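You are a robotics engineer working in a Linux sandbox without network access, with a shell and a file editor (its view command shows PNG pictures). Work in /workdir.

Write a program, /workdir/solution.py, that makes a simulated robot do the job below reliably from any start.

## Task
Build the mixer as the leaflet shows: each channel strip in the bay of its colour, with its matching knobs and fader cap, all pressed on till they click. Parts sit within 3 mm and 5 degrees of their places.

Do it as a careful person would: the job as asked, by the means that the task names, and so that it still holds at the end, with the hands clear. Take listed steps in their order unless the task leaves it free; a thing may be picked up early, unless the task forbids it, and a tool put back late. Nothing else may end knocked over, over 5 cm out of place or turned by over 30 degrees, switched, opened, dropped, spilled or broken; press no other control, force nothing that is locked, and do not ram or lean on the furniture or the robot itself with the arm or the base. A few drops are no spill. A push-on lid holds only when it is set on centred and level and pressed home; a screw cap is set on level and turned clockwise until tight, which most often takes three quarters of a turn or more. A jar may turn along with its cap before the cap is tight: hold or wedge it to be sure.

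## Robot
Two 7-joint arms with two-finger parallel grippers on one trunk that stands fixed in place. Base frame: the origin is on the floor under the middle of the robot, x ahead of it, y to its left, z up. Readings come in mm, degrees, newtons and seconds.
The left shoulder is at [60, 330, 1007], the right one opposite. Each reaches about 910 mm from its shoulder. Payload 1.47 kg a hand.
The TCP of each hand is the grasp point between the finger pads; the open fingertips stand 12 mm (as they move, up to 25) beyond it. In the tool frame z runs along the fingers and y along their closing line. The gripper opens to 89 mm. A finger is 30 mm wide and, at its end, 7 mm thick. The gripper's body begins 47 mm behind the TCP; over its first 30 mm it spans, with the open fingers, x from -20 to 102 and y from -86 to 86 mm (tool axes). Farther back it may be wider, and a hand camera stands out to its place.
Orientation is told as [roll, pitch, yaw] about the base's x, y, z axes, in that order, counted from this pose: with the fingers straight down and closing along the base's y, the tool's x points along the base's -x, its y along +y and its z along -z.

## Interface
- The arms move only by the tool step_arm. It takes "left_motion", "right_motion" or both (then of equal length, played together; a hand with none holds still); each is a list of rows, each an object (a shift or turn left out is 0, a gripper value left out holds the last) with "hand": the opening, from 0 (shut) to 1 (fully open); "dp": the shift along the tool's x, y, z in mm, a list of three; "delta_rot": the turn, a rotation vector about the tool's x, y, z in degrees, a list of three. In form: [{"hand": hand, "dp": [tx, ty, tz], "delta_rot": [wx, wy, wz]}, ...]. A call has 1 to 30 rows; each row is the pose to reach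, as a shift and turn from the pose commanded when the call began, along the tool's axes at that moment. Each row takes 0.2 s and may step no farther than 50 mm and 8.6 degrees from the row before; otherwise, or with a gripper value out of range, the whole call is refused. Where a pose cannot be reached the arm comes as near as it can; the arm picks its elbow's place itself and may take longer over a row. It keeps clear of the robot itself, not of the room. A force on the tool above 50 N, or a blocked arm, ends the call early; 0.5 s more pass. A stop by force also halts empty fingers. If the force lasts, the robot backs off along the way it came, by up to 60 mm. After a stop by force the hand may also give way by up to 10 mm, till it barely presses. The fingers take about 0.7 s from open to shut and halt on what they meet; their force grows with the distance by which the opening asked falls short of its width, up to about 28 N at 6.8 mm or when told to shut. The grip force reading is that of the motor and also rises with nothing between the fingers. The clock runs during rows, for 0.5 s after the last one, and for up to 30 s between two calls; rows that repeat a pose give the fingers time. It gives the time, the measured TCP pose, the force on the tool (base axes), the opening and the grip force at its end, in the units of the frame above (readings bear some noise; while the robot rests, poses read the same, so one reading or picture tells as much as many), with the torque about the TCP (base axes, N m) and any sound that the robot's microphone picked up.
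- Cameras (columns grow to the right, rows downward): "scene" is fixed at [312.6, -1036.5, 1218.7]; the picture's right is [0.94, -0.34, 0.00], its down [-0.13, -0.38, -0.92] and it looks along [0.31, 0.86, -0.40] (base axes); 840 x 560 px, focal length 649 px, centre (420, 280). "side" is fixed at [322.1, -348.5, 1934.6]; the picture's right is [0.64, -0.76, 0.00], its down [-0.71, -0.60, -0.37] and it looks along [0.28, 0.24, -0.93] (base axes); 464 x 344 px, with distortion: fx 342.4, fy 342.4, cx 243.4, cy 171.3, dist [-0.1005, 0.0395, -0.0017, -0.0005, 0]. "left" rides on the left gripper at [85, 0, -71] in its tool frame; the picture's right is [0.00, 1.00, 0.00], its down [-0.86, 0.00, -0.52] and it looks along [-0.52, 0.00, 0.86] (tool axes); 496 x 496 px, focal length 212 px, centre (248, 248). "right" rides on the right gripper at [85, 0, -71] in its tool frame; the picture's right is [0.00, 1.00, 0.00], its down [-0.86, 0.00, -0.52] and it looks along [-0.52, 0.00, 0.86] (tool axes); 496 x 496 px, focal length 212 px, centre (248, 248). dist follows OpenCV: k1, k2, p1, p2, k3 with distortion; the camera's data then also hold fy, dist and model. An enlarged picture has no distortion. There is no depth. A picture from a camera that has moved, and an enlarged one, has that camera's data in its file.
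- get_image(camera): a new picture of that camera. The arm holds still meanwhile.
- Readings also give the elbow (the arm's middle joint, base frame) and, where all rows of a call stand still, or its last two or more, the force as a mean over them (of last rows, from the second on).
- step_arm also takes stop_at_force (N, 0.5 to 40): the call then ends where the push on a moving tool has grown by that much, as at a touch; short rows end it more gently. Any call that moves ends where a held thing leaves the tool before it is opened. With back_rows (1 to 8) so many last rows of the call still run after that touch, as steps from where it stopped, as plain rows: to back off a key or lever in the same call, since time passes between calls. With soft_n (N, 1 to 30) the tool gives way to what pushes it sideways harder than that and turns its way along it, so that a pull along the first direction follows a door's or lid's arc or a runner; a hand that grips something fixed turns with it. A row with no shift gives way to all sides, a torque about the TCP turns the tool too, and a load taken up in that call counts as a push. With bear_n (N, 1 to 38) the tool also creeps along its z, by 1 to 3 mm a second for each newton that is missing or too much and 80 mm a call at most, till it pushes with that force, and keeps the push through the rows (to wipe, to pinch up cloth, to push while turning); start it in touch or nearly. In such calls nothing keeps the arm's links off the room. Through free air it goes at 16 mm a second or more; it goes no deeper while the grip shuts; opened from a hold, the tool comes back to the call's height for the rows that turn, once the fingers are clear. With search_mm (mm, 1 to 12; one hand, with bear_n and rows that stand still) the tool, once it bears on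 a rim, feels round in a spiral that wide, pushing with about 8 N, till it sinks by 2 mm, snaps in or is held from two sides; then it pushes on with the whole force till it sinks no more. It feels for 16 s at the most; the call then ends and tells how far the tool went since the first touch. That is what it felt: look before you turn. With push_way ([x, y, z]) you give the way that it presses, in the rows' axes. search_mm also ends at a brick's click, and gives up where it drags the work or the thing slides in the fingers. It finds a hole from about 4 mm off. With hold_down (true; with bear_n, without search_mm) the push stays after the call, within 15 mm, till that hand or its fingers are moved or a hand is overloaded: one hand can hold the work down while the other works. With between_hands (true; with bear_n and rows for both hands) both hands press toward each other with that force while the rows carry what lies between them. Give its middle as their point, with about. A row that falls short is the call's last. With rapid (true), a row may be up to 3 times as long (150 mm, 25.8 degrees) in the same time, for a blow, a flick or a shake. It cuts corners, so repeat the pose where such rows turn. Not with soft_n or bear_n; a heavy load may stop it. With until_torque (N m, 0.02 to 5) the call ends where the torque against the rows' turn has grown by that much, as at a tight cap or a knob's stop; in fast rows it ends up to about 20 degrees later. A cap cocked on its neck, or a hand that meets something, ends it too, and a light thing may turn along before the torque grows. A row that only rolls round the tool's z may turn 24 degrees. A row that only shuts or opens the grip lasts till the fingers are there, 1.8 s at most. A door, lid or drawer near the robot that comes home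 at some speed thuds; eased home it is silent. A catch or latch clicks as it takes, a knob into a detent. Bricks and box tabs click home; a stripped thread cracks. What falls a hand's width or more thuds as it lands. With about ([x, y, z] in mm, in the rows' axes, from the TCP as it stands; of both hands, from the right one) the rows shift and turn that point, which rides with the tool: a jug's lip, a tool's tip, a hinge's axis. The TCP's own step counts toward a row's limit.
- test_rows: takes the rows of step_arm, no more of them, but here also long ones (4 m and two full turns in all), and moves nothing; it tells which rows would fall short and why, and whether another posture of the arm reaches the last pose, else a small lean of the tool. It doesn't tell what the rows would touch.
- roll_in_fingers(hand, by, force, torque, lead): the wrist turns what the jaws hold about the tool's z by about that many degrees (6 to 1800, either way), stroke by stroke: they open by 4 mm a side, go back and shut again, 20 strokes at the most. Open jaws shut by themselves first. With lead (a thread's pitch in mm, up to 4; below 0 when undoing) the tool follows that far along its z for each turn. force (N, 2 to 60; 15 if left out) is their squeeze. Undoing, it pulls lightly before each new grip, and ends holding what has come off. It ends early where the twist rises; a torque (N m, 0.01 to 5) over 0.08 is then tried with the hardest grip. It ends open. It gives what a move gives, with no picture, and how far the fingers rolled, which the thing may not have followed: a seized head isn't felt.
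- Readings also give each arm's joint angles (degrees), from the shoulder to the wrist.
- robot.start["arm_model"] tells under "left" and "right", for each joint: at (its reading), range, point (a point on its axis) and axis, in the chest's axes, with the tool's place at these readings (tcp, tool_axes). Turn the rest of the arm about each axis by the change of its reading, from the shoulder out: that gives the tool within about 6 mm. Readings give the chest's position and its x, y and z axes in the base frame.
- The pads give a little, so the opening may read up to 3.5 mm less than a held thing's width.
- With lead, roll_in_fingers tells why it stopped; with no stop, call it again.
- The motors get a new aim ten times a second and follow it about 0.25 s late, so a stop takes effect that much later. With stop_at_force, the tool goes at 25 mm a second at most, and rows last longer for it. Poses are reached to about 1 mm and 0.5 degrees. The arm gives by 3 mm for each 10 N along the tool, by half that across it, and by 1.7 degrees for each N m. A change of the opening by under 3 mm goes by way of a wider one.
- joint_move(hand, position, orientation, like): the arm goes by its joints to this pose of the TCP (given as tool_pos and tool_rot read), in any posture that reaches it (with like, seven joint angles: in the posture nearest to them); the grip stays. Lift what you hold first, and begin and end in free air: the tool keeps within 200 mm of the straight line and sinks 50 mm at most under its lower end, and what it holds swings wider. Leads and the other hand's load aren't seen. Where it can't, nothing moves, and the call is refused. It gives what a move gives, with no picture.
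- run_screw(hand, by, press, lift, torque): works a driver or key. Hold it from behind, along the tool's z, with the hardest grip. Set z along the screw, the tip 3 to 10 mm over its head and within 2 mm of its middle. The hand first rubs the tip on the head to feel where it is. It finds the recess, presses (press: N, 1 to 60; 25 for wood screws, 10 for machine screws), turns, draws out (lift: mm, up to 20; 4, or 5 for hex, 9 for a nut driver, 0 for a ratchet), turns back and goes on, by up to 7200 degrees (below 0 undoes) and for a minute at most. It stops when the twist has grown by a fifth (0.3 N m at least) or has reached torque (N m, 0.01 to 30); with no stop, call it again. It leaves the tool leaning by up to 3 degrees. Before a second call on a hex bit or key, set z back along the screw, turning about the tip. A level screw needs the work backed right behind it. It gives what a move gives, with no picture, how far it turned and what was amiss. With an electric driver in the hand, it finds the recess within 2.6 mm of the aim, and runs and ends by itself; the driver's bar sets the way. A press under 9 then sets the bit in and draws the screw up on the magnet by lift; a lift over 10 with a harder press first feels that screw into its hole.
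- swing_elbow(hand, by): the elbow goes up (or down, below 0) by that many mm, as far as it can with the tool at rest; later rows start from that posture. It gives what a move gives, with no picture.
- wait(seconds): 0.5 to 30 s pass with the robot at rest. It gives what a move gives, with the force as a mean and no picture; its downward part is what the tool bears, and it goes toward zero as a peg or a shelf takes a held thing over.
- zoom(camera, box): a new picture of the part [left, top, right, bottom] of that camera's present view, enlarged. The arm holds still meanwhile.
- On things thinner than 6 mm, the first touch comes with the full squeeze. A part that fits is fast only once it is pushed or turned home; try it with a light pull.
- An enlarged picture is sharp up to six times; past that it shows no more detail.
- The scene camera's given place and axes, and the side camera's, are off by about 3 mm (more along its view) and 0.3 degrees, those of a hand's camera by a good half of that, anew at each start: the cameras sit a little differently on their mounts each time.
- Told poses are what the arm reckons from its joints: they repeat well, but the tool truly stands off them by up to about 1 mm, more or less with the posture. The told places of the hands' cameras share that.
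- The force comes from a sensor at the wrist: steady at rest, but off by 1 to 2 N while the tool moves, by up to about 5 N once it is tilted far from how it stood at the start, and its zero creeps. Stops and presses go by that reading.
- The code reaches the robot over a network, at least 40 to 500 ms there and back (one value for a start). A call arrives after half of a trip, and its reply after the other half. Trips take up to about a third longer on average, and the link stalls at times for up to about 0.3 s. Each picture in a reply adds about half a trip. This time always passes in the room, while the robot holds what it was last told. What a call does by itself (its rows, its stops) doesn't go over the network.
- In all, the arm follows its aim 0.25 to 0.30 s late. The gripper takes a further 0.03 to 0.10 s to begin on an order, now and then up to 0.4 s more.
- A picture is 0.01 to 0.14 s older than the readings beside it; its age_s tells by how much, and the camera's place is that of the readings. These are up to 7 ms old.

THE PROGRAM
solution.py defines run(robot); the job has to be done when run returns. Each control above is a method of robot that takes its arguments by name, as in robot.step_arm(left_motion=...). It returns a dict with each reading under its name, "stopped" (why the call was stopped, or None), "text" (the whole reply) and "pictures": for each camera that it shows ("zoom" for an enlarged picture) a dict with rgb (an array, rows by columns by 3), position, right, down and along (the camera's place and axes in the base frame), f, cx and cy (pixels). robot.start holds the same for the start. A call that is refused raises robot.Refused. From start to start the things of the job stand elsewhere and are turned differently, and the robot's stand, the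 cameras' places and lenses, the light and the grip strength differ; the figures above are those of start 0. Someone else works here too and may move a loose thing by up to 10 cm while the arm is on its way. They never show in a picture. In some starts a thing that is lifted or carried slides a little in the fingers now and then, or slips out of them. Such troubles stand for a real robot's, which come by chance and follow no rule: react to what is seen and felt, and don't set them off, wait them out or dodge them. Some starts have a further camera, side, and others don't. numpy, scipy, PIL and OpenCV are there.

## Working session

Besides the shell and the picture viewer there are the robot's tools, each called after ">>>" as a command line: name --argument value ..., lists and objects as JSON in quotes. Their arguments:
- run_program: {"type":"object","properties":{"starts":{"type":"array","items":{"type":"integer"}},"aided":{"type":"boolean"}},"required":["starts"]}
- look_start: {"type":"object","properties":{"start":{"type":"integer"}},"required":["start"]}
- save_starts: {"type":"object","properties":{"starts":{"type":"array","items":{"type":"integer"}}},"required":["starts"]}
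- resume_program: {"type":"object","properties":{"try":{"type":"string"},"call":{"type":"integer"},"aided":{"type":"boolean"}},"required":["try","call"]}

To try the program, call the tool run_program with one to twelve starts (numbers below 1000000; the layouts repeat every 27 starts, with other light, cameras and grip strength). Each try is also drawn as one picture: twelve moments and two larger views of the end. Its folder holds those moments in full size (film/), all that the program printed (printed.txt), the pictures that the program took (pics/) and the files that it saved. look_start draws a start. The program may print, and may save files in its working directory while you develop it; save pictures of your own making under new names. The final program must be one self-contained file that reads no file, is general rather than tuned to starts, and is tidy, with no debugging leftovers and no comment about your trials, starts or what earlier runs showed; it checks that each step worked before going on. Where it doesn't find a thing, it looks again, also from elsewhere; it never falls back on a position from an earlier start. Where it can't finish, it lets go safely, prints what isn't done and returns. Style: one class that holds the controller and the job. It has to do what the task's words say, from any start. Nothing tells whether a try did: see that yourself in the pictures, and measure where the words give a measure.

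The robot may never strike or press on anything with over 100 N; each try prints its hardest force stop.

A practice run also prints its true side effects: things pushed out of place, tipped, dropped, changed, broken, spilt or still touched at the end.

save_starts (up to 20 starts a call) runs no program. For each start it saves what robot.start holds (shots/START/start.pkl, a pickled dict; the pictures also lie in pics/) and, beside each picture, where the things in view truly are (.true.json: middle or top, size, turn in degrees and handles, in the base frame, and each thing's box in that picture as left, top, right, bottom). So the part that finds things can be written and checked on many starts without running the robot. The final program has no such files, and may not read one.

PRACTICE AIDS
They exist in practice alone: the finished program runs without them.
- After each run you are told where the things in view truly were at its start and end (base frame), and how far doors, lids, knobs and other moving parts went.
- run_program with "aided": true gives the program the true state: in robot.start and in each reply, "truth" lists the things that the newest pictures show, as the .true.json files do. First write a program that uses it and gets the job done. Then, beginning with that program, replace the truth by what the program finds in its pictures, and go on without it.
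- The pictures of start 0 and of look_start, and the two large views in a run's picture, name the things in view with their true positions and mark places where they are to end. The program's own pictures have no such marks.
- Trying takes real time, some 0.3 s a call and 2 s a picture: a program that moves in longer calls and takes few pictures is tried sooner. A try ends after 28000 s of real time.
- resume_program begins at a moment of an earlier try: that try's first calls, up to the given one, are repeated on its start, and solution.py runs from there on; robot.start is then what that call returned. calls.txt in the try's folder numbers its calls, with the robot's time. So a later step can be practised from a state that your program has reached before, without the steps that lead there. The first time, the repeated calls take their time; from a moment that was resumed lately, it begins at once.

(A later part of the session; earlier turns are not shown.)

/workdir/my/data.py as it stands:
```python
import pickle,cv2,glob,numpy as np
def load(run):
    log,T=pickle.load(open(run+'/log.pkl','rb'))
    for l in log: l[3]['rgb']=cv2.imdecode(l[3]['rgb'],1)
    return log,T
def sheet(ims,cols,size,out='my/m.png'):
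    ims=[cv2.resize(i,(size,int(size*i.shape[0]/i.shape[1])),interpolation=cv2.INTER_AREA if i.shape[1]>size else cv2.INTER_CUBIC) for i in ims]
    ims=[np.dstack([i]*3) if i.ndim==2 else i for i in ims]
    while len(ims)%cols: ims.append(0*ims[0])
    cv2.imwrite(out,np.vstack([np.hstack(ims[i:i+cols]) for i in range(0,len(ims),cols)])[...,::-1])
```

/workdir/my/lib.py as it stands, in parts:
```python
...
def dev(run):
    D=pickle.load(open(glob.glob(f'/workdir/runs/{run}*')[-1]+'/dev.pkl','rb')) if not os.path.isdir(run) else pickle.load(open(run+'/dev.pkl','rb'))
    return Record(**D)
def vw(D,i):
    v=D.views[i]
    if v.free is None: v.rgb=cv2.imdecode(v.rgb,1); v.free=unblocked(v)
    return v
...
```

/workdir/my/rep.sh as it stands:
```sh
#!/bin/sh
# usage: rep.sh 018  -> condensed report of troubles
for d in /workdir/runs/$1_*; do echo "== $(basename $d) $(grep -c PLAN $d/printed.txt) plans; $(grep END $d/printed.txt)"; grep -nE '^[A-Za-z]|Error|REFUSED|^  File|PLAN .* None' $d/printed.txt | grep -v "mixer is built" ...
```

```bash
cd /workdir && sed -n 1,420p src/80_builder.py
```

```text
# ---------------------------------------------------------------- the robot's program

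class MixerBuilder:
    """Moves the arms, finds the frame and the parts, and builds the mixer part by part.

    A step that does not work raises RuntimeError; the part is then looked at anew and tried again."""

    def __init__(self, robot):
        self.robot = robot
        self.readings = dict(robot.start)
        self.arms = [self.read_arm(hand) for hand in SIDES]
        self.random = np.random.default_rng(0)
        self.clutter = np.full(MAP_SHAPE, 75, np.float32)
        self.frame, self.area = None, None
        self.seats, self.loose = [], []
        self.clicked = False
        self.troubles = (RuntimeError, robot.Refused)

    # ------------------------------------------------------------ controller

    def call(self, control, **arguments):
        reply = getattr(self.robot, control)(**arguments)
        self.readings.update(reply)
        self.clicked |= 'snap' in reply['text']
        return reply

    def read_arm(self, hand):
        """The model of an arm and of its camera, and its state."""
        start = self.robot.start
        told, picture = start['arm_model'][hand], start['pictures'][hand]
        chest = raised(pose(start['chest position'], np.array(start['chest axes']).T), -DESK)
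        arm = Record(hand=hand, side=SIDES[hand], joints=np.array(told['at']), limits=np.array(told['range']),
                     points=apply(chest, told['point']), axes=unit(np.array(told['axis'])) @ chest[:3, :3].T,
                     f=picture['f'], size=len(picture['rgb']), correction=pose(), desk=DESK,
                     parked=False, plan=None, held=None, failed=[])
        arm.tool = arm.commanded = self.measured(arm)
        arm.mount = np.linalg.inv(arm.tool) @ raised(lens_of(picture), -DESK)
        return arm

    def measured(self, arm):
        axes = Rotation.from_euler('xyz', self.readings[arm.hand + '_tool_rot'], degrees=True).as_matrix()
        return raised(pose(self.readings[arm.hand + '_tool_pos'], axes @ TOOL_DOWN), -arm.desk)

    def opening(self, arm):
        return self.readings[arm.hand + '_gripper_width']

    def set_opening(self, arm, opening):
        self.call('step_arm', **{arm.hand + '_motion': [{'hand': opening / FULL_OPENING}] * 2})

    def check_hold(self, arm):
        if arm.held is not None and abs(self.opening(arm) + 1 - arm.plan.grip.width) > 3.5:
            raise RuntimeError('the part is not in the fingers as it should be')

    def move(self, arm, goal, step=40, **options):
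        """Moves the tool straight to goal; returns whether it went all the way. Without options it has to."""
        step = max(step, apart(arm.commanded, goal)[0] / 27)
        path = np.linalg.inv(arm.commanded) @ (glide(arm, arm.commanded, goal, step) + [goal] * 2)
        rows = [{'dp': row[:3, 3].tolist(), 'delta_rot': turn_of(row[:3, :3]).tolist()} for row in path]
        stopped = self.call('step_arm', **{arm.hand + '_motion': rows}, **options)['stopped']
        now = self.measured(arm)
        there = apart(now, goal)[0] < 4
        if stopped or not (there or options):
            arm.commanded = now
        else:
            arm.commanded = midway(now, goal) if there else goal
        self.check_hold(arm)
        if not options and (stopped or apart(now, goal)[0] > 15):
            raise RuntimeError(f'the {arm.hand} arm did not get there')
        return not stopped

    def lower(self, arm, goal, force, step=10):
        """Moves until the goal or a touch; returns how far the tool is left from the goal."""
        self.move(arm, goal, step, stop_at_force=force)
        return apart(self.measured(arm), goal)[0]

    def rise(self, arm, by):
        self.move(arm, raised(self.measured(arm), by), 12)

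    def lift(self, arm, way):
        """Lifts the held part with a light pull; returns whether it came along freely."""
        return self.move(arm, shifted(self.measured(arm), way), 8, stop_at_force=5)

    def layers(self, but=None):
        """The map of all that a hand may run into, but for one part."""
        seated = [Record(kind=seat.kind, pose=self.frame.pose @ seat.offset) for seat in self.seats if seat.done]
        things = [self.frame, *seated, *self.loose] if self.frame else []
        return widened(stamped(self.clutter, [thing for thing in things if thing is not but]))

    def travel(self, arm, goal):
        """Takes the tool up, over everything in the way, and down to goal."""
        for other in self.arms:
            if other is not arm and not other.parked:
                self.park(other)
        self.fly(arm, goal)

    def park(self, arm):
        self.fly(arm, self.looking(arm, (520, 450 * arm.side, 370), 0))
        arm.parked = True

    def fly(self, arm, goal):
        arm.parked = False
        points, layers = gripper_points(round(self.opening(arm))), self.layers(arm.plan and arm.plan.part)
        if arm.held is not None:
            points = np.vstack([points, apply(arm.held, solid_points(arm.plan.part.kind, 5))])

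        def gaps(tools):
            return clearance(layers, tools, points)[:, -1]

        way = np.array([arm.commanded, *glide(arm, arm.commanded, goal, 20)])
        height = np.max(way[:, 2, 3] - gaps(way)) + 18
        if height > arm.commanded[2, 3] + 3:
            self.move(arm, raised(arm.commanded, height - arm.commanded[2, 3]), 25)
        descent = max(0, height - goal[2, 3])
        self.swing(arm, raised(goal, descent), gaps)
        if not descent:
            self.move(arm, goal)
        elif self.lower(arm, goal, 8) > 5:
            raise RuntimeError('something is in the way')

    def swing(self, arm, goal, gaps, splits=3):
        """Goes to goal by the joints, in an easy posture; in halves where that way is not clear."""
        now = np.array(self.readings[arm.hand + '_joint angles'])
        straight = np.linspace(arm.commanded[:3, 3], goal[:3, 3], 30)
        for joints in postures(arm, goal)[:3]:
            tools = arm_chain(arm, np.linspace(now, joints, 30))[0]
            if gaps(tools).min() > 6 and np.linalg.norm(tools[:, :3, 3] - straight, axis=1).max() < 120:
                count = 1 if arm.held is None else int(np.abs(joints - now).max() // 50) + 1
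                stages = np.linspace(now, joints, count + 1)[1:]
                if all(map(functools.partial(self.pose_arm, arm), [*arm_chain(arm, stages)[0][:-1], goal], stages)):
                    return
                break
        way = glide(arm, arm.commanded, goal, 20)
        if splits and len(way) > 3:
            for stage in (way[len(way) // 2 - 1], goal):
                self.swing(arm, stage, gaps, splits - 1)
        else:
            self.move(arm, goal)

    def pose_arm(self, arm, goal, joints):
        """One move by the joints; returns whether the robot accepted it."""
        angles = Rotation.from_matrix(goal[:3, :3] @ TOOL_DOWN).as_euler('xyz', degrees=True)
        try:
            stopped = self.call('joint_move', hand=arm.hand, position=raised(goal, arm.desk)[:3, 3].tolist(),
                                orientation=angles.tolist(), like=joints.tolist())['stopped']
        except self.robot.Refused:
            return False
        arm.commanded = self.measured(arm) if stopped else goal
        self.check_hold(arm)
        if stopped:
            raise RuntimeError(f'the {arm.hand} arm did not get there ({stopped})')
        return True

    # ------------------------------------------------------------ looking

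    @staticmethod
    def looking(arm, place, heading, tilt=LOOK_TILT):
        """The tool pose that puts the camera at a place."""
        axes = aim(heading, tilt)
        return pose(np.asarray(place) - axes @ arm.mount[:3, 3], axes)

    def look(self, arm, target=None, half=0):
        """A view from the hand's camera: whole, or enlarged to what lies within half of a target."""
        tool = self.measured(arm)
        if target is None:
            picture = self.call('get_image', camera=arm.hand)['pictures'][arm.hand]
        else:
            local = apply(np.linalg.inv(tool @ arm.mount), target)
            radius = int(np.clip(arm.f * half / local[2], arm.size / 12 + 1, arm.size / 2))
            middle = np.clip(arm.size / 2 + arm.f * local[:2] / local[2], radius, arm.size - radius).astype(int)
            box = np.append(middle - radius, middle + radius).tolist()
            picture = self.call('zoom', camera=arm.hand, box=box)['pictures']['zoom']
        view = Record(rgb=picture['rgb'], f=picture['f'], centre=np.array([picture['cx'], picture['cy']]) - 0.5,
                      tool=tool, lens=raised(lens_of(picture) @ arm.correction, -arm.desk), opening=self.opening(arm))
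        view.free = unblocked(view)
        return view

    def look_from(self, arm, place, heading, tilt=LOOK_TILT, target=None, half=0):
        """Takes the camera to a place, at a tilt that the arm can reach there, and looks."""
        tools = [self.looking(arm, place, heading, tilt + more) for more in (0, -15, 15, -30, 28)]
        self.travel(arm, next((tool for tool in tools if len(postures(arm, tool))), tools[0]))
        return self.look(arm, target, half)

    def look_around(self, place, offsets, half=0):
        """Views of a place from offsets: along the arm's way there, across it, and up."""
        arm = max(self.arms, key=lambda arm: arm.side * place[1] - 240 * arm.parked)
        out = bearing(place - arm.points[0])
        return [self.look_from(arm, place + yawed(out) @ offset, out, LOOK_TILT, place if half else None, half)
                for offset in offsets]

    def sweep(self, arm, scatter=0):
        """Views of the arm's side of the desk, from places that are off the usual ones by up to scatter."""
        return [self.look_from(arm, place + self.random.uniform(-scatter, scatter, 3) * [1, 1, 0], heading, tilt)
                for place, heading, tilt in SURVEY[arm.hand]]

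    def survey(self):
        """Views of the whole desk, which also calibrate the cameras and give the desk's height."""
        views = []
        for arm in self.arms[::-1]:
            own = self.sweep(arm)
            arm.correction, points = calibrate(own)
            level = commonest(points[(np.abs(points[:, 1]) < 450) & (np.abs(points[:, 2]) < 40), 2], 2)
            arm.desk, arm.commanded = arm.desk + level, raised(arm.commanded, -level)
            for view in own:
                view.tool, view.lens = raised(view.tool, -level), raised(view.lens @ arm.correction, -level)
            views += own
        return views

    def empty_bays(self):
        return [not any(seat.done and seat.offset[1, 3] == side for seat in self.seats) for side in BAYS]

    def locate_frame(self, views, arms):
        """Finds the frame in the views, or else in new ones; returns the views."""
        for arm in [*arms * 2, None]:
            found = find_frame(views, self.empty_bays())
            if found:
                self.frame = Record(kind='frame', pose=found.pose)
                return views
            if arm:
                views = views + self.sweep(arm, 50)
        raise RuntimeError('the frame is not to be seen')

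    def inspect(self, colour, near, strip):
        """The part of a colour that two close views show near a pose, or None."""
        height, half, measure = (265, 110, measure_strip) if strip else (225, 45, measure_small)
        views = self.look_around(near[:3, 3], [(-70, -100, height), (-70, 100, height)], half)
        found = measure(views, colour, near)
        inside = apply(found.pose, box_corners((-3, -3, -3), (3, 3, 3)))
        if found.quality > 0.52 and found.score > 6 and colour_share(views, colour, inside) > 0.3:
            return Record(kind=found.kind, colour=colour, pose=found.pose, sure=True)
        return None

    def missing(self, colour, kinds):
        """How many parts of a colour and of the kinds are still to be found."""
        wanted = [seat for seat in self.seats if not seat.done]
        return np.subtract(*(sum(thing.colour == colour and thing.kind in kinds for thing in things)
                             for things in (wanted, self.loose)))

    def gather(self, views):
        """Looks closely at the patches in the views that may be parts not yet known, the clearest first."""
        for strip, colour in itertools.product((True, False), COLOURS):
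            sizes = (38, (25, 65), (115, 190)) if strip else (14, (7, 26), (9, 36))
            known = [without_parts(view, [part for part in self.loose if part.colour == colour]) for view in views]
            patches = [patch for patch in sorted(blobs(known, colour, *sizes), key=lambda patch: -patch.clarity)
                       if -280 < patch.place[0] - self.frame.pose[0, 3] < 170 and abs(patch.place[1]) < 720
                       and not covers(self.frame, patch.place)]
            for patch in patches[:6]:
                if self.missing(colour, ['strip'] if strip else ['knob', 'cap']) > 0:
                    part = self.inspect(colour, pose(patch.place - [0, 0, 14 * strip], yawed(patch.yaw)), strip)
                    if part and not any(covers(other, part.pose[:3, 3]) for other in self.loose):
                        self.loose.append(part)

    def review(self, part):
        """Measures a part anew where it is thought to be; if it is not there, looks for it round about."""
        part.sure = True
        seen = self.inspect(part.colour, part.pose, part.kind == 'strip')
        self.loose = [other for other in self.loose if other is not part]
        if seen and not any(covers(other, seen.pose[:3, 3]) for other in self.loose):
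            self.loose.append(seen)
        if self.missing(part.colour, [part.kind]) > 0:
            self.gather(self.look_around(part.pose[:3, 3], [(-40, -130, 290), (-70, 0, 290), (-40, 130, 290)]))

    def search(self, seat):
        """The loose parts that belong in a seat; where none is known, the desk is searched again."""
        for part in [part for part in self.loose if not part.sure]:
            self.review(part)
        for arm in [*self.arms[::1 if seat.kind == 'strip' else -1] * 2, None]:
            parts = [part for part in self.loose if (part.kind, part.colour) == (seat.kind, seat.colour)]
            if parts or not arm:
                return parts
            self.gather(self.sweep(arm, 50))

    def take_stock(self):
        """Finds the frame, its seats, the parts, and what else stands on the desk."""
        views = self.locate_frame(self.survey(), self.arms)
        sides = dict(zip(read_labels(views, self.frame.pose), BAYS))
        self.seats = [Record(name=f'{colour} {name}', step=step, kind=kind, colour=colour,
                             offset=pose((x, sides[colour], z)), done=False)
                      for step, (name, kind, colours, x, z) in enumerate(LEAFLET) for colour in colours]
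        walls = keep_out(self.frame.pose)
        self.clutter = np.maximum(self.clutter, walls)
        self.gather(views)
        places = np.array([thing.pose[:2, 3] for thing in (self.frame, *self.loose)])
        self.area = places.min(0) + [10, 0], np.array([self.frame.pose[0, 3], places[:, 1].max()])
        self.clutter = np.maximum(map_clutter(views, [self.frame, *self.loose], self.area[0][0] - 25), walls)

    # ------------------------------------------------------------ handling

    def spots(self, part):
        return free_spots(self.layers(part)[..., 1], part.kind, self.area, self.random)

    def choose(self, seat):
        """The cheapest move toward filling a seat, or None."""
        seated = self.frame.pose @ seat.offset
        seats = turned_all_round(seated, 180 if seat.kind == 'cap' else 360)
        plans = [plan_move(part, np.array(seats), self.arms, self.layers(part), self.spots(part))
                 for part in self.search(seat)]
        return min(filter(None, plans), key=lambda plan: plan.cost, default=None)

    def pick_up(self, plan):
        """Hovers over the part, measures it once more, and takes it."""
        arm, part, grip = plan.arm, plan.part, plan.grip
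        part.sure = False
        self.set_opening(arm, grip.opening)
        self.travel(arm, raised(part.pose @ grip.tool, 35))
        view = self.look(arm, part.pose[:3, 3], 110 if part.kind == 'strip' else 30)
        found = fit(MODELS[part.kind], [view], scattered(part.pose, 3), [4, 4, 0.7, 1, 1, 1.5], 4, part.colour)
        if found.quality < 0.45:
            raise RuntimeError('the part is no longer where it was')
        part.pose = found.pose
        tool, up = part.pose @ grip.tool, part.pose[:3, :3] @ plan.rest[:, 2]
        self.move(arm, shifted(tool, 24 * up))
        if self.lower(arm, tool, 5, 6) > 4:
            raise RuntimeError('the fingers met something')
        self.set_opening(arm, 0)
        arm.plan, arm.held = plan, np.linalg.inv(self.measured(arm)) @ part.pose
        arm.held[1, 3] = np.linalg.inv(grip.tool)[1, 3]
        if not self.lift(arm, 20 * up):
            self.let_go(arm)
            raise RuntimeError('the part is stuck')

    def let_go(self, arm):
        """Opens the fingers as far as they were before the grip, and takes them up."""
        opening, arm.plan, arm.held = arm.plan.grip.opening, None, None
        self.set_opening(arm, opening)
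        self.rise(arm, 25)

    def put_down(self, arm, spot):
        """Sets the held part down at a spot."""
        part, grip = arm.plan.part, arm.plan.grip
        (released,), (landed,) = set_down(part.kind, arm.plan.rest, grip, spot[None])
        tool = released @ np.linalg.inv(arm.held)
        self.travel(arm, raised(tool, 12))
        if self.lower(arm, raised(tool, -3), 4, 3) > 11:
            raise RuntimeError('the spot is not free')
        part.pose = landed
        self.let_go(arm)

    def sight(self, arm, seat, offset):
        """Measures the held part and the frame in one view from over the seat; returns the tool's pose in it."""
        part, strip = arm.plan.part, seat.kind == 'strip'
        hover = shifted(offset, (0, 0, 58) if strip else (0, 42 * arm.side, 28))
        for again in (False, True):
            self.travel(arm, self.frame.pose @ hover @ np.linalg.inv(arm.held))
            view = self.look(arm, apply(self.frame.pose, hover[:3, 3] * [1, 1, 0] + [10, 0, 0]), 170 if strip else 85)
            held = measure_held(view, part, view.tool @ arm.held)
            if held.quality < 0.45:
                raise RuntimeError('the part is not seen in the fingers')
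            arm.held = np.linalg.inv(view.tool) @ held.pose
            blockers = [(held.pose, SOLIDS[part.kind])]
            frame = fit(frame_model(self.empty_bays()), [view], scattered(self.frame.pose, 3),
                        [4, 4, 2, 0.2, 0.2, 1], 3, blockers=blockers)
            if frame.quality > 0.4:
                self.frame.pose = frame.pose
                seated = frame.pose @ offset
                tool = seated @ np.linalg.inv(arm.held)
                costs = grip_costs([arm], self.layers(part), [Record(tool=pose(), opening=arm.plan.grip.opening)],
                                   raised(tool, STRIP_DROP * strip)[None])
                if costs.min() > BARRED:
                    raise RuntimeError('the part has shifted too far in the fingers')
                self.move(arm, raised(tool, hover[2, 3] - offset[2, 3]), 20)
                return tool
            if not again:
                self.locate_frame([], [arm])
        raise RuntimeError('the frame is not seen under the hand')

    def press(self, arm, home, force):
        """Presses down toward a tool pose; returns how far above it the tool is left."""
        self.move(arm, raised(home, -force), 2, stop_at_force=force)
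        return self.measured(arm)[2, 3] - home[2, 3]

    def drop_in(self, arm, tool):
        """Lets a strip into its bay and presses it home with the fingertips; returns whether it went in."""
        self.move(arm, raised(tool, 40))
        if self.lower(arm, raised(tool, STRIP_DROP), 8, 5) > 4:
            self.lift(arm, (0, 0, 25))
            return False
        seated = arm.plan.part.pose = tool @ arm.held
        self.let_go(arm)
        self.set_opening(arm, 18)
        tips = apply(tool, [(-16, 0, fingertip(18)), (16, 0, fingertip(18))])
        home = raised(tool, apply(seated, (0, 0, 20))[2] - tips[:, 2].min())
        heights = []
        for along, force in ((0, 8), (40, 15), (-35, 15)):
            if not self.clicked:
                over = shifted(home, along * seated[:3, 0])
                self.lower(arm, raised(over, 18), 8)
                heights.append(self.press(arm, over, force))
                self.rise(arm, 25)
        if not self.clicked and max(heights) > 3:
            raise RuntimeError('the strip does not go home')
        return True

    def press_on(self, arm, tool):
        """Presses a knob or cap onto its shaft, feeling for it if need be; returns whether it is fast."""
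        self.move(arm, raised(tool, 15), 8)
        self.move(arm, raised(tool, 14))
        if self.press(arm, tool, 7) > 6 and not self.clicked:
            self.move(arm, arm.commanded, bear_n=10, search_mm=3, push_way=(-arm.commanded[2, :3]).tolist())
        elif not self.clicked:
            self.press(arm, tool, 18)
        if not self.clicked and self.lift(arm, (0, 0, 25)):
            return False
        self.let_go(arm)
        return True

    def mount(self, arm, seat):
        """Puts the held part in its seat."""
        part, offset = arm.plan.part, np.linalg.inv(self.frame.pose) @ arm.plan.goal
        offset[:3, 3] = seat.offset[:3, 3]
        for _ in range(3):
            tool, self.clicked = self.sight(arm, seat, offset), False
            if (self.drop_in if seat.kind == 'strip' else self.press_on)(arm, tool):
                self.loose, seat.done = [other for other in self.loose if other is not part], True
                return
        raise RuntimeError('the part does not go into its seat')

    def set_aside(self, arm):
        """Puts the held part down at a free spot nearby."""
```

```bash
cd /workdir && sed -n 420,510p src/80_builder.py; cat my/lib.py; cat my/t11.py; cat my/t5.py; nproc; ls runs
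```

```text
        """Puts the held part down at a free spot nearby."""
        part, grip = arm.plan.part, arm.plan.grip
        grip.width = self.opening(arm) + 1
        grip.opening = min(round(grip.width) + 12, FULL_OPENING)
        spots = self.spots(part)
        if not len(spots):
            raise RuntimeError('there is no free spot')
        costs = grip_costs([arm], self.layers(part), [grip], set_down(part.kind, arm.plan.rest, grip, spots)[0])[0, 0]
        costs += np.linalg.norm(spots[:, :3, 3] - arm.commanded[:3, 3], axis=1) / 100
        self.put_down(arm, spots[costs.argmin()])

    def release(self, arm):
        """Lets go of the part where the hand is: lowers it until it rests, unless it has slipped out."""
        part = arm.plan.part
        part.pose = self.measured(arm) @ arm.held
        if self.opening(arm) > 4:
            self.lower(arm, raised(self.measured(arm), -part.pose[2, 3]), 4)
            part.pose = self.measured(arm) @ arm.held
        else:
            part.pose[2, 3] = 15 + (DECK - 3) * covers(self.frame, part.pose[:3, 3])
        self.let_go(arm)

    def recover(self, arm):
        """After a step that failed: frees the hand of what it still holds, and takes it clear."""
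        for attempt in range(5):
            try:
                if arm.held is None:
                    return self.rise(arm, 25)
                return (self.set_aside if attempt < 3 and self.opening(arm) > 4 else self.release)(arm)
            except self.troubles as trouble:
                print(f'While getting the {arm.hand} hand clear: {trouble}')

    def advance(self, seat, plan):
        """Carries out a plan; a tool pose at which that fails is avoided from then on."""
        risky = plan.part.pose @ plan.grip.tool
        try:
            self.pick_up(plan)
            risky = plan.goal @ plan.grip.tool
            if plan.into_seat:
                self.mount(plan.arm, seat)
            else:
                self.put_down(plan.arm, plan.goal)
        except self.troubles:
            plan.arm.failed.append(risky)
            raise

    def install(self, seat):
        """Takes a part to a seat, by way of other grips where need be."""
        for _ in range(8):
            try:
                plan = None if seat.done else self.choose(seat)
                if plan is None:
                    return
                self.advance(seat, plan)
            except self.troubles as trouble:
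                print(f'{seat.name}: {trouble}')
                for arm in self.arms:
                    if not arm.parked:
                        self.recover(arm)

    # ------------------------------------------------------------ the job

    def build(self):
        """Goes through the leaflet's steps; within a step, what did not work gets a second turn."""
        self.take_stock()
        for step in range(len(LEAFLET)):
            for seat in [seat for seat in self.seats if seat.step == step] * 2:
                if seat.kind == 'strip' or not self.empty_bays()[BAYS.index(seat.offset[1, 3])]:
                    self.install(seat)

    def run(self):
        try:
            self.build()
        except self.troubles as trouble:
            print(f'Giving up: {trouble}')
        for arm in self.arms:
            try:
                self.park(arm)
            except self.troubles:
                self.recover(arm)
        left = [seat.name for seat in self.seats if not seat.done] if self.seats else ['the whole mixer']
        print(f"Not done: {', '.join(left)}." if left else 'The mixer is built.')


def run(robot):
    MixerBuilder(robot).run()
import glob,pickle,time,sys,os
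for _f in sorted(glob.glob('/workdir/src/[0-7]*.py')): exec(compile(open(_f).read(),_f,'exec'))
np.set_printoptions(suppress=True,precision=2,linewidth=170)
from data import load,sheet
def lean(axis): return np.degrees(np.arccos(np.clip(axis[2], -1, 1)))
TOLD=np.linalg.inv(pose())  # set below
def told_mount():
    s=pickle.load(open('/workdir/shots/0/start.pkl','rb'))
    tool=pose(s['left_tool_pos'],Rotation.from_euler('xyz',s['left_tool_rot'],degrees=True).as_matrix()@TOOL_DOWN)
    return np.linalg.inv(tool)@lens_of(s['pictures']['left'])
def mk(l,corr=np.eye(4),desk=0):
    p=l[3]; v=Record(rgb=p['rgb'],f=p['f'],centre=np.array([p['cx'],p['cy']])-.5,tool=raised(l[2],-desk),lens=raised(lens_of(p)@corr,-desk),opening=88.8,hand=l[1],tag=l[0],truth=l[4])
    v.free=unblocked(v); return v
def scene(run):
    L,T=load(run); f=run+'/cal.pkl'
    if not os.path.exists(f):
        C={}
        for h in('left','right'):
            corr,pts=calibrate([mk(l) for l in L if l[0]=='survey' and l[1]==h]); C[h]=(corr,commonest(pts[:,2],2))
            print(run,h,len(pts),corr[:3,3],turn_of(corr[:3,:3]),round(C[h][1],2))
        pickle.dump(C,open(f,'wb'))
    C=pickle.load(open(f,'rb'))
    return [mk(l,*C[l[1]]) for l in L],T
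RUNS=sorted(glob.glob('/workdir/runs/01[01]*'))
def overlay(model,view,P,colour=None,crop=None,size=240,gamma=.75):
    lv,ac,w,off,st=[a[0] for a in match_edges(model,P[None],view,edge_image(view,colour),0.8,colour,())]
    uv=project(view,lv+P[:3,3]); im=(255*(view.rgb/255.)**gamma).astype(np.uint8); o=np.zeros(2); k=size/im.shape[1]
    if crop:
        r=int(crop*view.f/np.linalg.norm(P[:3,3]-view.lens[:3,3])); o=np.clip(project(view,P[:3,3]).astype(int)-r,0,max(0,496-2*r)); im=im[o[1]:o[1]+2*r,o[0]:o[0]+2*r]; k=size/im.shape[1]
    im=cv2.resize(im,(size,size),interpolation=cv2.INTER_CUBIC if k>1 else cv2.INTER_AREA)
    for p,ww,s,d in zip(uv,w,st,off):
        if ww>0: cv2.circle(im,tuple(int(a) for a in ((p-o+.5)*k-.5)*16),20,(0,255,255) if s/(1+(d/.4)**2)>.4 else (255,0,255),-1,cv2.LINE_AA,4)
    return im
def colour_at(v,P):
    uv=project(v,P).astype(int); sub=v.rgb[uv[1]-25:uv[1]+25,uv[0]-25:uv[0]+25]
    return max(HUES,key=lambda c:likeness(Record(rgb=sub),c).mean())
def pairs():
    for r in RUNS:
        V,T=scene(r); C=[v for v in V if v.tag=='close']
        for a,b in zip(C[::2],C[1::2]):
            P=np.array(a.truth['centre'])-[0,0,760]
            yield r[-9:],[a,b],a.truth,P,colour_at(a,P)
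def tips(kind,P,yaw=0):
    if kind=='strip':
        return [pose(P+[0,0,dz]+yawed(yaw)@[dx,0,0],yawed(yaw+a)@turn(t)) for t in[(0,0,0),(0,6,0),(0,-6,0),(20,0,0),(-20,0,0),(85,0,0),(-85,0,0)] for a in(0,180) for dz in(-6,4) for dx in(-8,8)]
def parts_of(r):
    V,T=scene(r); S=[v for v in V if v.tag=='survey']; P=[Record(kind='frame',pose=pickle.load(open(r+'/frame.pkl','rb')))]
    for t in T:
        c=np.array(t['centre'])-[0,0,760]
        if 'strip' in t['name']: P.append(Record(kind='strip',pose=pose(c-[0,0,8],yawed(t['yaw']+90))))
        else: P.append(Record(kind='knob' if 'knob' in t['name'] else 'cap',pose=pose(c,yawed(t['yaw']+90))))
    return S,P
def arm_of(hand,s=None):
    s=s or pickle.load(open('/workdir/shots/0/start.pkl','rb')); told=s['arm_model'][hand]
    chest = pose(np.array(s['chest position'])-[0,0,760], np.array(s['chest axes']).T)
    tool=pose(np.array(s[hand+'_tool_pos'])-[0,0,760],Rotation.from_euler('xyz',s[hand+'_tool_rot'],degrees=True).as_matrix()@TOOL_DOWN)
    return Record(failed=[],hand=hand,side=SIDES[hand],joints=np.array(told['at']), limits=np.array(told['range']), tool=tool,points=apply(chest, told['point']), axes=unit(np.array(told['axis'])) @ chest[:3, :3].T)
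def dev(run):
    D=pickle.load(open(glob.glob(f'/workdir/runs/{run}*')[-1]+'/dev.pkl','rb')) if not os.path.isdir(run) else pickle.load(open(run+'/dev.pkl','rb'))
    return Record(**D)
def vw(D,i):
    v=D.views[i]
    if v.free is None: v.rgb=cv2.imdecode(v.rgb,1); v.free=unblocked(v)
    return v
def plan_at(D,n): return pickle.loads([p for k,p in D.plans if k<=n][-1])
from lib import *
import sys
ims=[]
for a in sys.argv[1:]:
    run,n=a.split(':'); D=dev(run); n=int(n)
    F=[f for f in D.fits if f[0]==n]
    v=vw(D,F[0][2][0]); im=None
    for k,who,ids,col,P,q,g,kind,bl in F:
        print(k,who,round(q,2),P[:3,3],turn_of(P[:3,:3]))
    im=(255*(v.rgb/255.)**.75).astype(np.uint8); im=cv2.resize(im,(620,620),interpolation=cv2.INTER_CUBIC); s=620/v.rgb.shape[1]
    for k,who,ids,col,P,q,g,kind,bl in ([F[0],F[-1]] if len(F)>1 else F):
        m=MODELS[kind] if isinstance(kind,str) else frame_model(kind)
        lv,ac,w,off,st=[x[0] for x in match_edges(m,P[None],v,edge_image(v,col),0.8,col,bl)]
        for p,ww,ss,d in zip(project(v,lv+P[:3,3]),w,st,off):
            if ww>0: cv2.circle(im,tuple(int(a) for a in ((p+.5)*s-.5)*16),24,(0,255,255) if ss/(1+(d/.4)**2)>.4 else (255,0,255),-1,cv2.LINE_AA,4)
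    ims.append(im)
cv2.imwrite('/workdir/my/o.png',np.hstack(ims)[...,::-1])
from lib import *
arms=[arm_of('left'),arm_of('right')]; rng=np.random.default_rng(0)
def desc(T): return 'h%4.0f t%3.0f'%(heading_of(T),np.degrees(np.arcsin(T[2,0])))
for r in RUNS[1:9]:
    H,P=pickle.load(open(r+'/map.pkl','rb')); S,_=parts_of(r); F=P[0].pose
    P+=[Record(kind='strip',pose=f.pose) for b in blobs(S,'white',38,(25,65),(115,190)) for f in[measure_strip(S,'white',pose(b.place-[0,0,14],yawed(b.yaw)))] if f.quality>.5]
    C=np.maximum(map_clutter(S,P,F[0,3]-242),keep_out(F)); V,T=scene(r)
    xy=np.array([p.pose[:2,3] for p in P[1:]]); area=((xy[:,0].min()+10,xy[:,1].min()),(F[0,3],xy[:,1].max()+40))
    print(r,F[:2,3])
    for p,t in zip(P[1:],T):
        if t['tilt']>45: p.pose=p.pose@pose(axes=turn([0,90,0] if p.kind=='knob' else [90,0,0]))
    for p in P[1:]:
        t0=time.time(); H=stamped(C,[q for q in P if q is not p]); side=rng.choice(BAYS)
        seats=[F@pose({'strip':(7.5,side,-17),'knob':(65.5,side,14),'cap':(-32.2,side,12)}[p.kind],yawed(a)) for a in((0,180) if p.kind=='cap' else (0,))]
        o=f'{p.kind} {p.pose[:3,3].round()} yaw {bearing(p.pose[:3,0]):.0f} bay {side}:'; q=Record(**vars(p))
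        for k in range(4):
            sp=free_spots(H,p.kind,area,rng); pl=plan_move(q,seats,arms,widened(H),sp)
            if pl is None: o+=' NONE'; break
            rel,land=(pl.goal,None) if pl.into_seat else [a[0] for a in set_down(p.kind,pl.rest,pl.grip,pl.goal[None])]
            o+=f' [{pl.arm.hand[0]} {desc(q.pose@pl.grip.tool)} -> {"SEAT" if pl.into_seat else rel[:3,3].round()} {desc(rel@pl.grip.tool)} c{pl.cost:.1f}]'
            if pl.into_seat: break
            q.pose=land
        if p.kind=='strip' or pl is None or k>1 or p.pose[0,3]>790: print(o,len(sp),round(time.time()-t0,1))
2
002_start1
004_start0
005_start0
007_start0
008_start0
009_start0
010_start19
011_start113
011_start129
011_start22
011_start28
011_start35
011_start50
011_start57
011_start65
011_start7
011_start80
011_start85
011_start94
012_start0
013_start0
014_start0
015_start0
016_start0
017_start0
018_start270
018_start271
018_start275
018_start277
018_start289
018_start293
019_start0
```

```bash
cd /workdir && for d in runs/018_*; do echo == $d; grep -n -B3 "not in the fingers as" $d/printed.txt | cut -c1-210 | head -14; done; ls runs/018_start270; sed -n 100,104p runs/018_start270/calls.txt | cut -c1-300
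```

```text
== runs/018_start270
29-[185]    move press err [ 0.4 -0.4  8.4] F [0.2, 0.2, 1.3]
30-[186] PLAN yellow strip t 296.0 left [651.5 478.9  21.1] h137 t27 open 53 sw 0 -> SEAT h-0 t30 cost 2.4
31-[192]    fit pick_up q0.88 s37 d [-1.  -0.7 -0.1] [ 0.1  0.4 -0.1] at [650.5 478.3  21.1]
32:yellow strip: the part is not in the fingers as it should be
== runs/018_start271
== runs/018_start275
== runs/018_start277
223-[1074] PLAN red fader cap t 1615.5 right [ 703.1 -475.1   14.3] h15 t38 open 26 sw 0 -> SEAT h0 t38 cost 1.0
224-[1079]    fit pick_up q0.79 s18 d [-0.5  0.2  0.3] [ 0.1 -0.2  0.1] at [ 702.6 -474.9   14.6]
225-[1087]    joint_move stopped (right hand): the held thing left the tool; the commanded pose is now the measured one |  F [0.2, -1.8, 0.4] w 0.0
226:red fader cap: the part is not in the fingers as it should be
== runs/018_start289
== runs/018_start293
236-[821]    move press err [ 0.1 -0.2 20.2] F [1.5, -1.9, 0.6]
237-[823] PLAN white fader cap t 1325.9 right [ 678.1 -469.9   18.5] h-10 t72 open 26 sw 70 -> [ 680.3 -458.2    8. ] cost 14.1
238-[829]    fit pick_up q0.61 s7 d [-0.3  0.6  0. ] [-0.2 -1.   0.1] at [ 677.7 -469.4   18.5]
239:white fader cap: the part is not in the fingers as it should be
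calls.txt
dev.pkl
film
film.png
pics
printed.txt
solution.py
100 158.5 s joint_move
101 159.8 s step_arm
102 160.1 s zoom
103 163.4 s joint_move
104 164.8 s step_arm
```

```bash
cd /workdir && sh my/rep.sh 018 14 130
```

```text
== 018_start270 25 plans; [745] END OK t 1258.4 pics 112
32:yellow strip: the part is not in the fingers as it should be
== 018_start271 25 plans; [824] END OK t 1253.3 pics 115
65:blue strip: the left arm did not get there
87:[414] REFUSED joint_move it found no way there; nothing moved
224:blue fader cap: the part does not go into its seat
265:white fader cap: the part does not go into its seat
== 018_start275 23 plans; [717] END OK t 1084.1 pics 106
32:yellow strip: the part is no longer where it was
123:[485] REFUSED joint_move it found no way there; nothing moved
== 018_start277 24 plans; [1315] END INCOMPLETE t 1959.5 pics 291
50:white strip: the left arm did not get there
80:blue strip: the strip does not go home
99:blue strip: the strip does not go home
104:blue strip: the right arm did not get there
107:blue strip: the left arm did not get there
109:blue strip: the left arm did not get there
123:blue strip: the right arm did not get there
133:[715] PLAN blue strip t 1044.8 None
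136:[807] PLAN blue strip t 1173.7 None
177:red front knob: the part is not seen in the fingers
226:red fader cap: the part is not in the fingers as it should be
243:[1279] PLAN red fader cap t 1899.3 None
246:yellow fader cap: the right arm did not get there
255:Traceback (most recent call last):
== 018_start289 22 plans; [874] END INCOMPLETE t 1510.5 pics 162
71:blue strip: the strip does not go home
85:blue strip: the strip does not go home
89:[460] PLAN blue strip t 778.4 None
92:[552] PLAN blue strip t 924.6 None
146:red front knob: something is in the way
149:While getting the right hand clear: something is in the way
152:While getting the right hand clear: the right arm did not get there
155:While getting the right hand clear: the spot is not free
198:white front knob: the right arm did not get there
209:Traceback (most recent call last):
210:  File "solution.py", line 1448, in run
213:  File "solution.py", line 1376, in run
216:  File "solution.py", line 1372, in build
219:  File "solution.py", line 1357, in install
== 018_start293 30 plans; [908] END INCOMPLETE t 1457.2 pics 127
52:white strip: the left arm did not get there
80:blue strip: the part does not go into its seat
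82:While getting the left hand clear: the left arm did not get there
84:While getting the left hand clear: the left arm did not get there
92:While getting the left hand clear: the left arm did not get there
101:blue strip: the left arm did not get there
105:[423] PLAN blue strip t 643.2 None
106:[423] PLAN blue strip t 643.2 None
239:white fader cap: the part is not in the fingers as it should be
247:While getting the right hand clear: something is in the way
250:While getting the right hand clear: the right arm did not get there
252:While getting the right hand clear: the right arm did not get there
270:Not done: blue strip, blue rear knob, blue front knob, blue fader cap.
```

```bash
cd /workdir && sed -n 30,42p runs/018_start270/printed.txt | cut -c1-200; sed -n 192,200p runs/018_start270/calls.txt; echo; sed -n 223,244p runs/018_start277/printed.txt | cut -c1-200;  sed -n 1079,1088p runs/018_start277/calls.txt; echo; sed -n 237,270p runs/018_start293/printed.txt | cut -c1-230
```

```text
[186] PLAN yellow strip t 296.0 left [651.5 478.9  21.1] h137 t27 open 53 sw 0 -> SEAT h-0 t30 cost 2.4
[192]    fit pick_up q0.88 s37 d [-1.  -0.7 -0.1] [ 0.1  0.4 -0.1] at [650.5 478.3  21.1]
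yellow strip: the part is not in the fingers as it should be
[206] inspect yellow [694.3 252.1  15. ] q 0.09 None
[221] inspect yellow [724.5 410.2  24. ] q 0.68 strip [721.1 418.   25.1] [ 90.6   0.6 127.7]
[221] PLAN yellow strip t 348.0 left [721.1 418.   25.1] h-52 t31 open 49 sw 0 -> [635.8 473.3   0. ] cost 16.3
[225]    fit pick_up q0.81 s22 d [ 0.9 -0.7  0.6] [ 0.8 -0.2  0.3] at [722.  417.3  25.7]
[234]    step_arm stopped in row 6 (left hand): TOUCH |  F [1.1, 0.5, 0.8] w 36.8
[234]    move lower err [0.3 0.2 3.7] F [1.1, 0.5, 0.8]
[243] inspect yellow [635.8 473.3  20.6] q 0.69 strip [636.1 471.6  18.9] [  84.2    0.2 -178.2]
[243] PLAN yellow strip t 384.0 left [636.1 471.6  18.9] h-88 t32 open 80 sw 75 -> [643.8 471.9   0. ] cost 6.1
[247]    fit pick_up q0.50 s8 d [ 0.4 -0.8  0. ] [ 0.3 -0.2 -0.1] at [636.5 470.9  19. ]
[268] inspect yellow [643.8 471.9  17. ] q 0.73 strip [643.7 476.   17.2] [ 0.6 -0.1  0.5]
192 305.1 s zoom
193 306.6 s step_arm
194 308.8 s step_arm
195 310.1 s step_arm
196 312.1 s step_arm
197 313.9 s step_arm
198 315.6 s joint_move
199 317.2 s step_arm
200 318.9 s step_arm

[1074] PLAN red fader cap t 1615.5 right [ 703.1 -475.1   14.3] h15 t38 open 26 sw 0 -> SEAT h0 t38 cost 1.0
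[1079]    fit pick_up q0.79 s18 d [-0.5  0.2  0.3] [ 0.1 -0.2  0.1] at [ 702.6 -474.9   14.6]
[1087]    joint_move stopped (right hand): the held thing left the tool; the commanded pose is now the measured one |  F [0.2, -1.8, 0.4] w 0.0
red fader cap: the part is not in the fingers as it should be
[1095] inspect red [745.9  -0.   52.5] q 0.20 None
[1110] inspect red [923.8  53.7  14. ] q 0.38 None
[1138] inspect blue [ 876.8 -559.7   24. ] q 0.18 None
[1146] inspect red [949.6 144.9  14. ] q 0.29 None
[1152] inspect red [518.6 -71.2  14. ] q 0.20 None
[1158] inspect red [525.1 -20.7  14. ] q 0.14 None
[1164] inspect red [887.9  94.4  14. ] q 0.31 None
[1208] inspect blue [ 879.9 -558.3   24. ] q 0.18 None
[1216] inspect red [946.9 140.   14. ] q 0.32 None
[1222] inspect red [537.  -91.6  14. ] q 0.16 None
[1228] inspect red [525.9 -42.8  14. ] q 0.17 None
[1234] inspect red [882.8  77.9  14. ] q 0.32 None
[1242] inspect red [ 516.7 -208.1   14. ] q 0.30 None
[1248] inspect red [ 540.  -120.6   14. ] q 0.28 None
[1271] inspect red [913.2  36.7  14. ] q 0.30 None
[1279] inspect red [ 863.3 -196.    14. ] q 0.26 None
[1279] PLAN red fader cap t 1899.3 None
[1279] PLAN yellow fader cap t 1899.3 right [ 653.9 -215.2    6.2] h9 t30 open 26 sw 0 -> SEAT h0 t30 cost 0.9
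1079 1624.5 s zoom
1080 1625.9 s step_arm
1081 1628.0 s step_arm
1082 1629.5 s step_arm
1083 1631.3 s step_arm
1084 1632.9 s step_arm
1085 1634.6 s joint_move
1086 1636.4 s joint_move
1087 1638.2 s joint_move
1088 1639.7 s step_arm

[823] PLAN white fader cap t 1325.9 right [ 678.1 -469.9   18.5] h-10 t72 open 26 sw 70 -> [ 680.3 -458.2    8. ] cost 14.1
[829]    fit pick_up q0.61 s7 d [-0.3  0.6  0. ] [-0.2 -1.   0.1] at [ 677.7 -469.4   18.5]
white fader cap: the part is not in the fingers as it should be
[840]    step_arm  | right hand out of reach, approached as far as the arm can: row 2 (row 2: the arm is stretched; short by 1.0 mm and 7.0 degrees) F [0.7, -1.2, 1.1] w 24.0
[841]    step_arm  | right hand out of reach, approached as far as the arm can: row 2 (row 2: the arm is stretched; short by 2.0 mm and 6.0 degrees) F [0.7, -0.9, 1.1] w 24.0
[841]    move swing err [-1.9 -2.3 -0.2] F [0.7, -0.9, 1.1]
[842]    step_arm  | right hand out of reach, approached as far as the arm can: row 2 (row 2: the arm is stretched; short by 3.0 mm and 6.0 degrees) F [0.6, -0.8, 0.8] w 24.0
[842]    move swing err [-3.3 -4.2 -0.6] F [0.6, -0.8, 0.8]
[843]    step_arm  | right hand out of reach, approached as far as the arm can: row 1 (row 1: joint 6 at its end (1 is at the shoulder); short by 2.0 mm and 4.0 degrees) F [0.7, -0.9, 1.0] w 24.0
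[843]    move lower err [-4.1 -3.5 13.4] F [0.7, -0.9, 1.0]
While getting the right hand clear: something is in the way
[844]    move fly err [-5.4 -6.1 11.8] F [0.6, -0.7, 1.0]
[845]    step_arm  | right hand out of reach, approached as far as the arm can: row 1 (row 1: joint 6 at its end (1 is at the shoulder); short by 14.0 mm and 5.0 degrees) F [0.7, -0.9, 0.9] w 24.0
While getting the right hand clear: the right arm did not get there
[846]    step_arm  | right hand out of reach, approached as far as the arm can: row 1 (row 1: joint 6 at its end (1 is at the shoulder); short by 9.0 mm and 6.0 degrees) F [0.7, -1.1, 1.0] w 24.0
While getting the right hand clear: the right arm did not get there
[847]    step_arm stopped in row 4 (right hand): TOUCH |  F [0.7, -0.7, 1.9] w 24.0
[847]    move lower err [-0.2  0.8 17.5] F [0.7, -0.7, 1.9]
[860] inspect white [ 631.1 -449.5   17.5] q 0.67 cap [ 631.2 -452.7   14.7] [ 90.1   0.  154.5]
[860] PLAN white fader cap t 1381.7 right [ 631.2 -452.7   14.7] h-116 t55 open 36 sw 70 -> [ 649.8 -407.6    8. ] cost 15.0
[864]    fit pick_up q0.74 s13 d [-0.   0.4  0. ] [-0.  -0.   0.2] at [ 631.2 -452.3   14.8]
[875]    step_arm stopped in row 7 (right hand): TOUCH |  F [0.7, -0.9, 1.5] w 24.0
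[875]    move lower err [-0.2 -0.   1.8] F [0.7, -0.9, 1.5]
[884] inspect white [ 649.8 -407.6   14.5] q 0.64 cap [ 650.4 -408.2   14.9] [ 5.7 -1.5 31.2]
[884] PLAN white fader cap t 1419.2 right [ 650.4 -408.2   14.9] h31 t31 open 26 sw 0 -> SEAT h0 t30 cost 0.0
[888]    fit pick_up q0.58 s9 d [-0.1 -0.1  0.1] [-0.3  0.3 -0.8] at [ 650.3 -408.3   15. ]
[898]    fit measure_held q0.57 s6 d [ 0.8 -1.1  1.5] [ 0.   0.1 -0.6] at [ 751.  -178.4   82.5]
[898]    fit measure_held q0.68 s10 d [-3.2 -0.8 -4.4] [ -0.2 -11.9  -0.9] at [ 748.  -178.    74.9]
[898]    fit sight q0.85 s12 d [ 0.3  0.4 -0.6] [ 0.   0.  -0.2] at [782.4 -50.8  41. ]
[900]    move press_on err [ 0.3 -0.2  0. ] F [1.5, -1.5, 0.2]
[901]    move press_on err [-0.1 -0.1  0.1] F [1.4, -1.3, 0.3]
[902]    step_arm stopped in row 10 (right hand): TOUCH | heard: snap F [2.3, -1.0, 0.2] w 14.4
[902]    move press err [ 0.6  0.3 10.6] F [2.3, -1.0, 0.2]
Not done: blue strip, blue rear knob, blue front knob, blue fader cap.
```

```bash
cd /workdir && ls runs/018_start277/film | tail -5; ls runs/018_start277/pics | wc -l; cat > my/t12.py <<'E'
from lib import *
import sys
D=dev(sys.argv[1]); lo,hi=int(sys.argv[2]),int(sys.argv[3]); size=int(sys.argv[4]) if len(sys.argv)>4 else 400
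ims=[]
for v in D.views:
    if lo<=v.n<=hi:
        v=vw(D,v.id); im=cv2.resize((255*(v.rgb/255.)**.75).astype(np.uint8),(size,size)); cv2.putText(im,f'{v.n} #{v.id}',(5,18),0,.6,(255,255,0),2); ims.append(im)
c=min(len(ims),1250//size)
while len(ims)%c: ims.append(0*ims[0])
cv2.imwrite('/workdir/my/o.png',np.vstack([np.hstack(ims[i:i+c]) for i in range(0,len(ims),c)])[...,::-1])
E
cd my && python t12.py 018_start277 1088 1105
```

```text
07_812s.png
08_1000s.png
09_1236s.png
10_1602s.png
11_1960s.png
590
```

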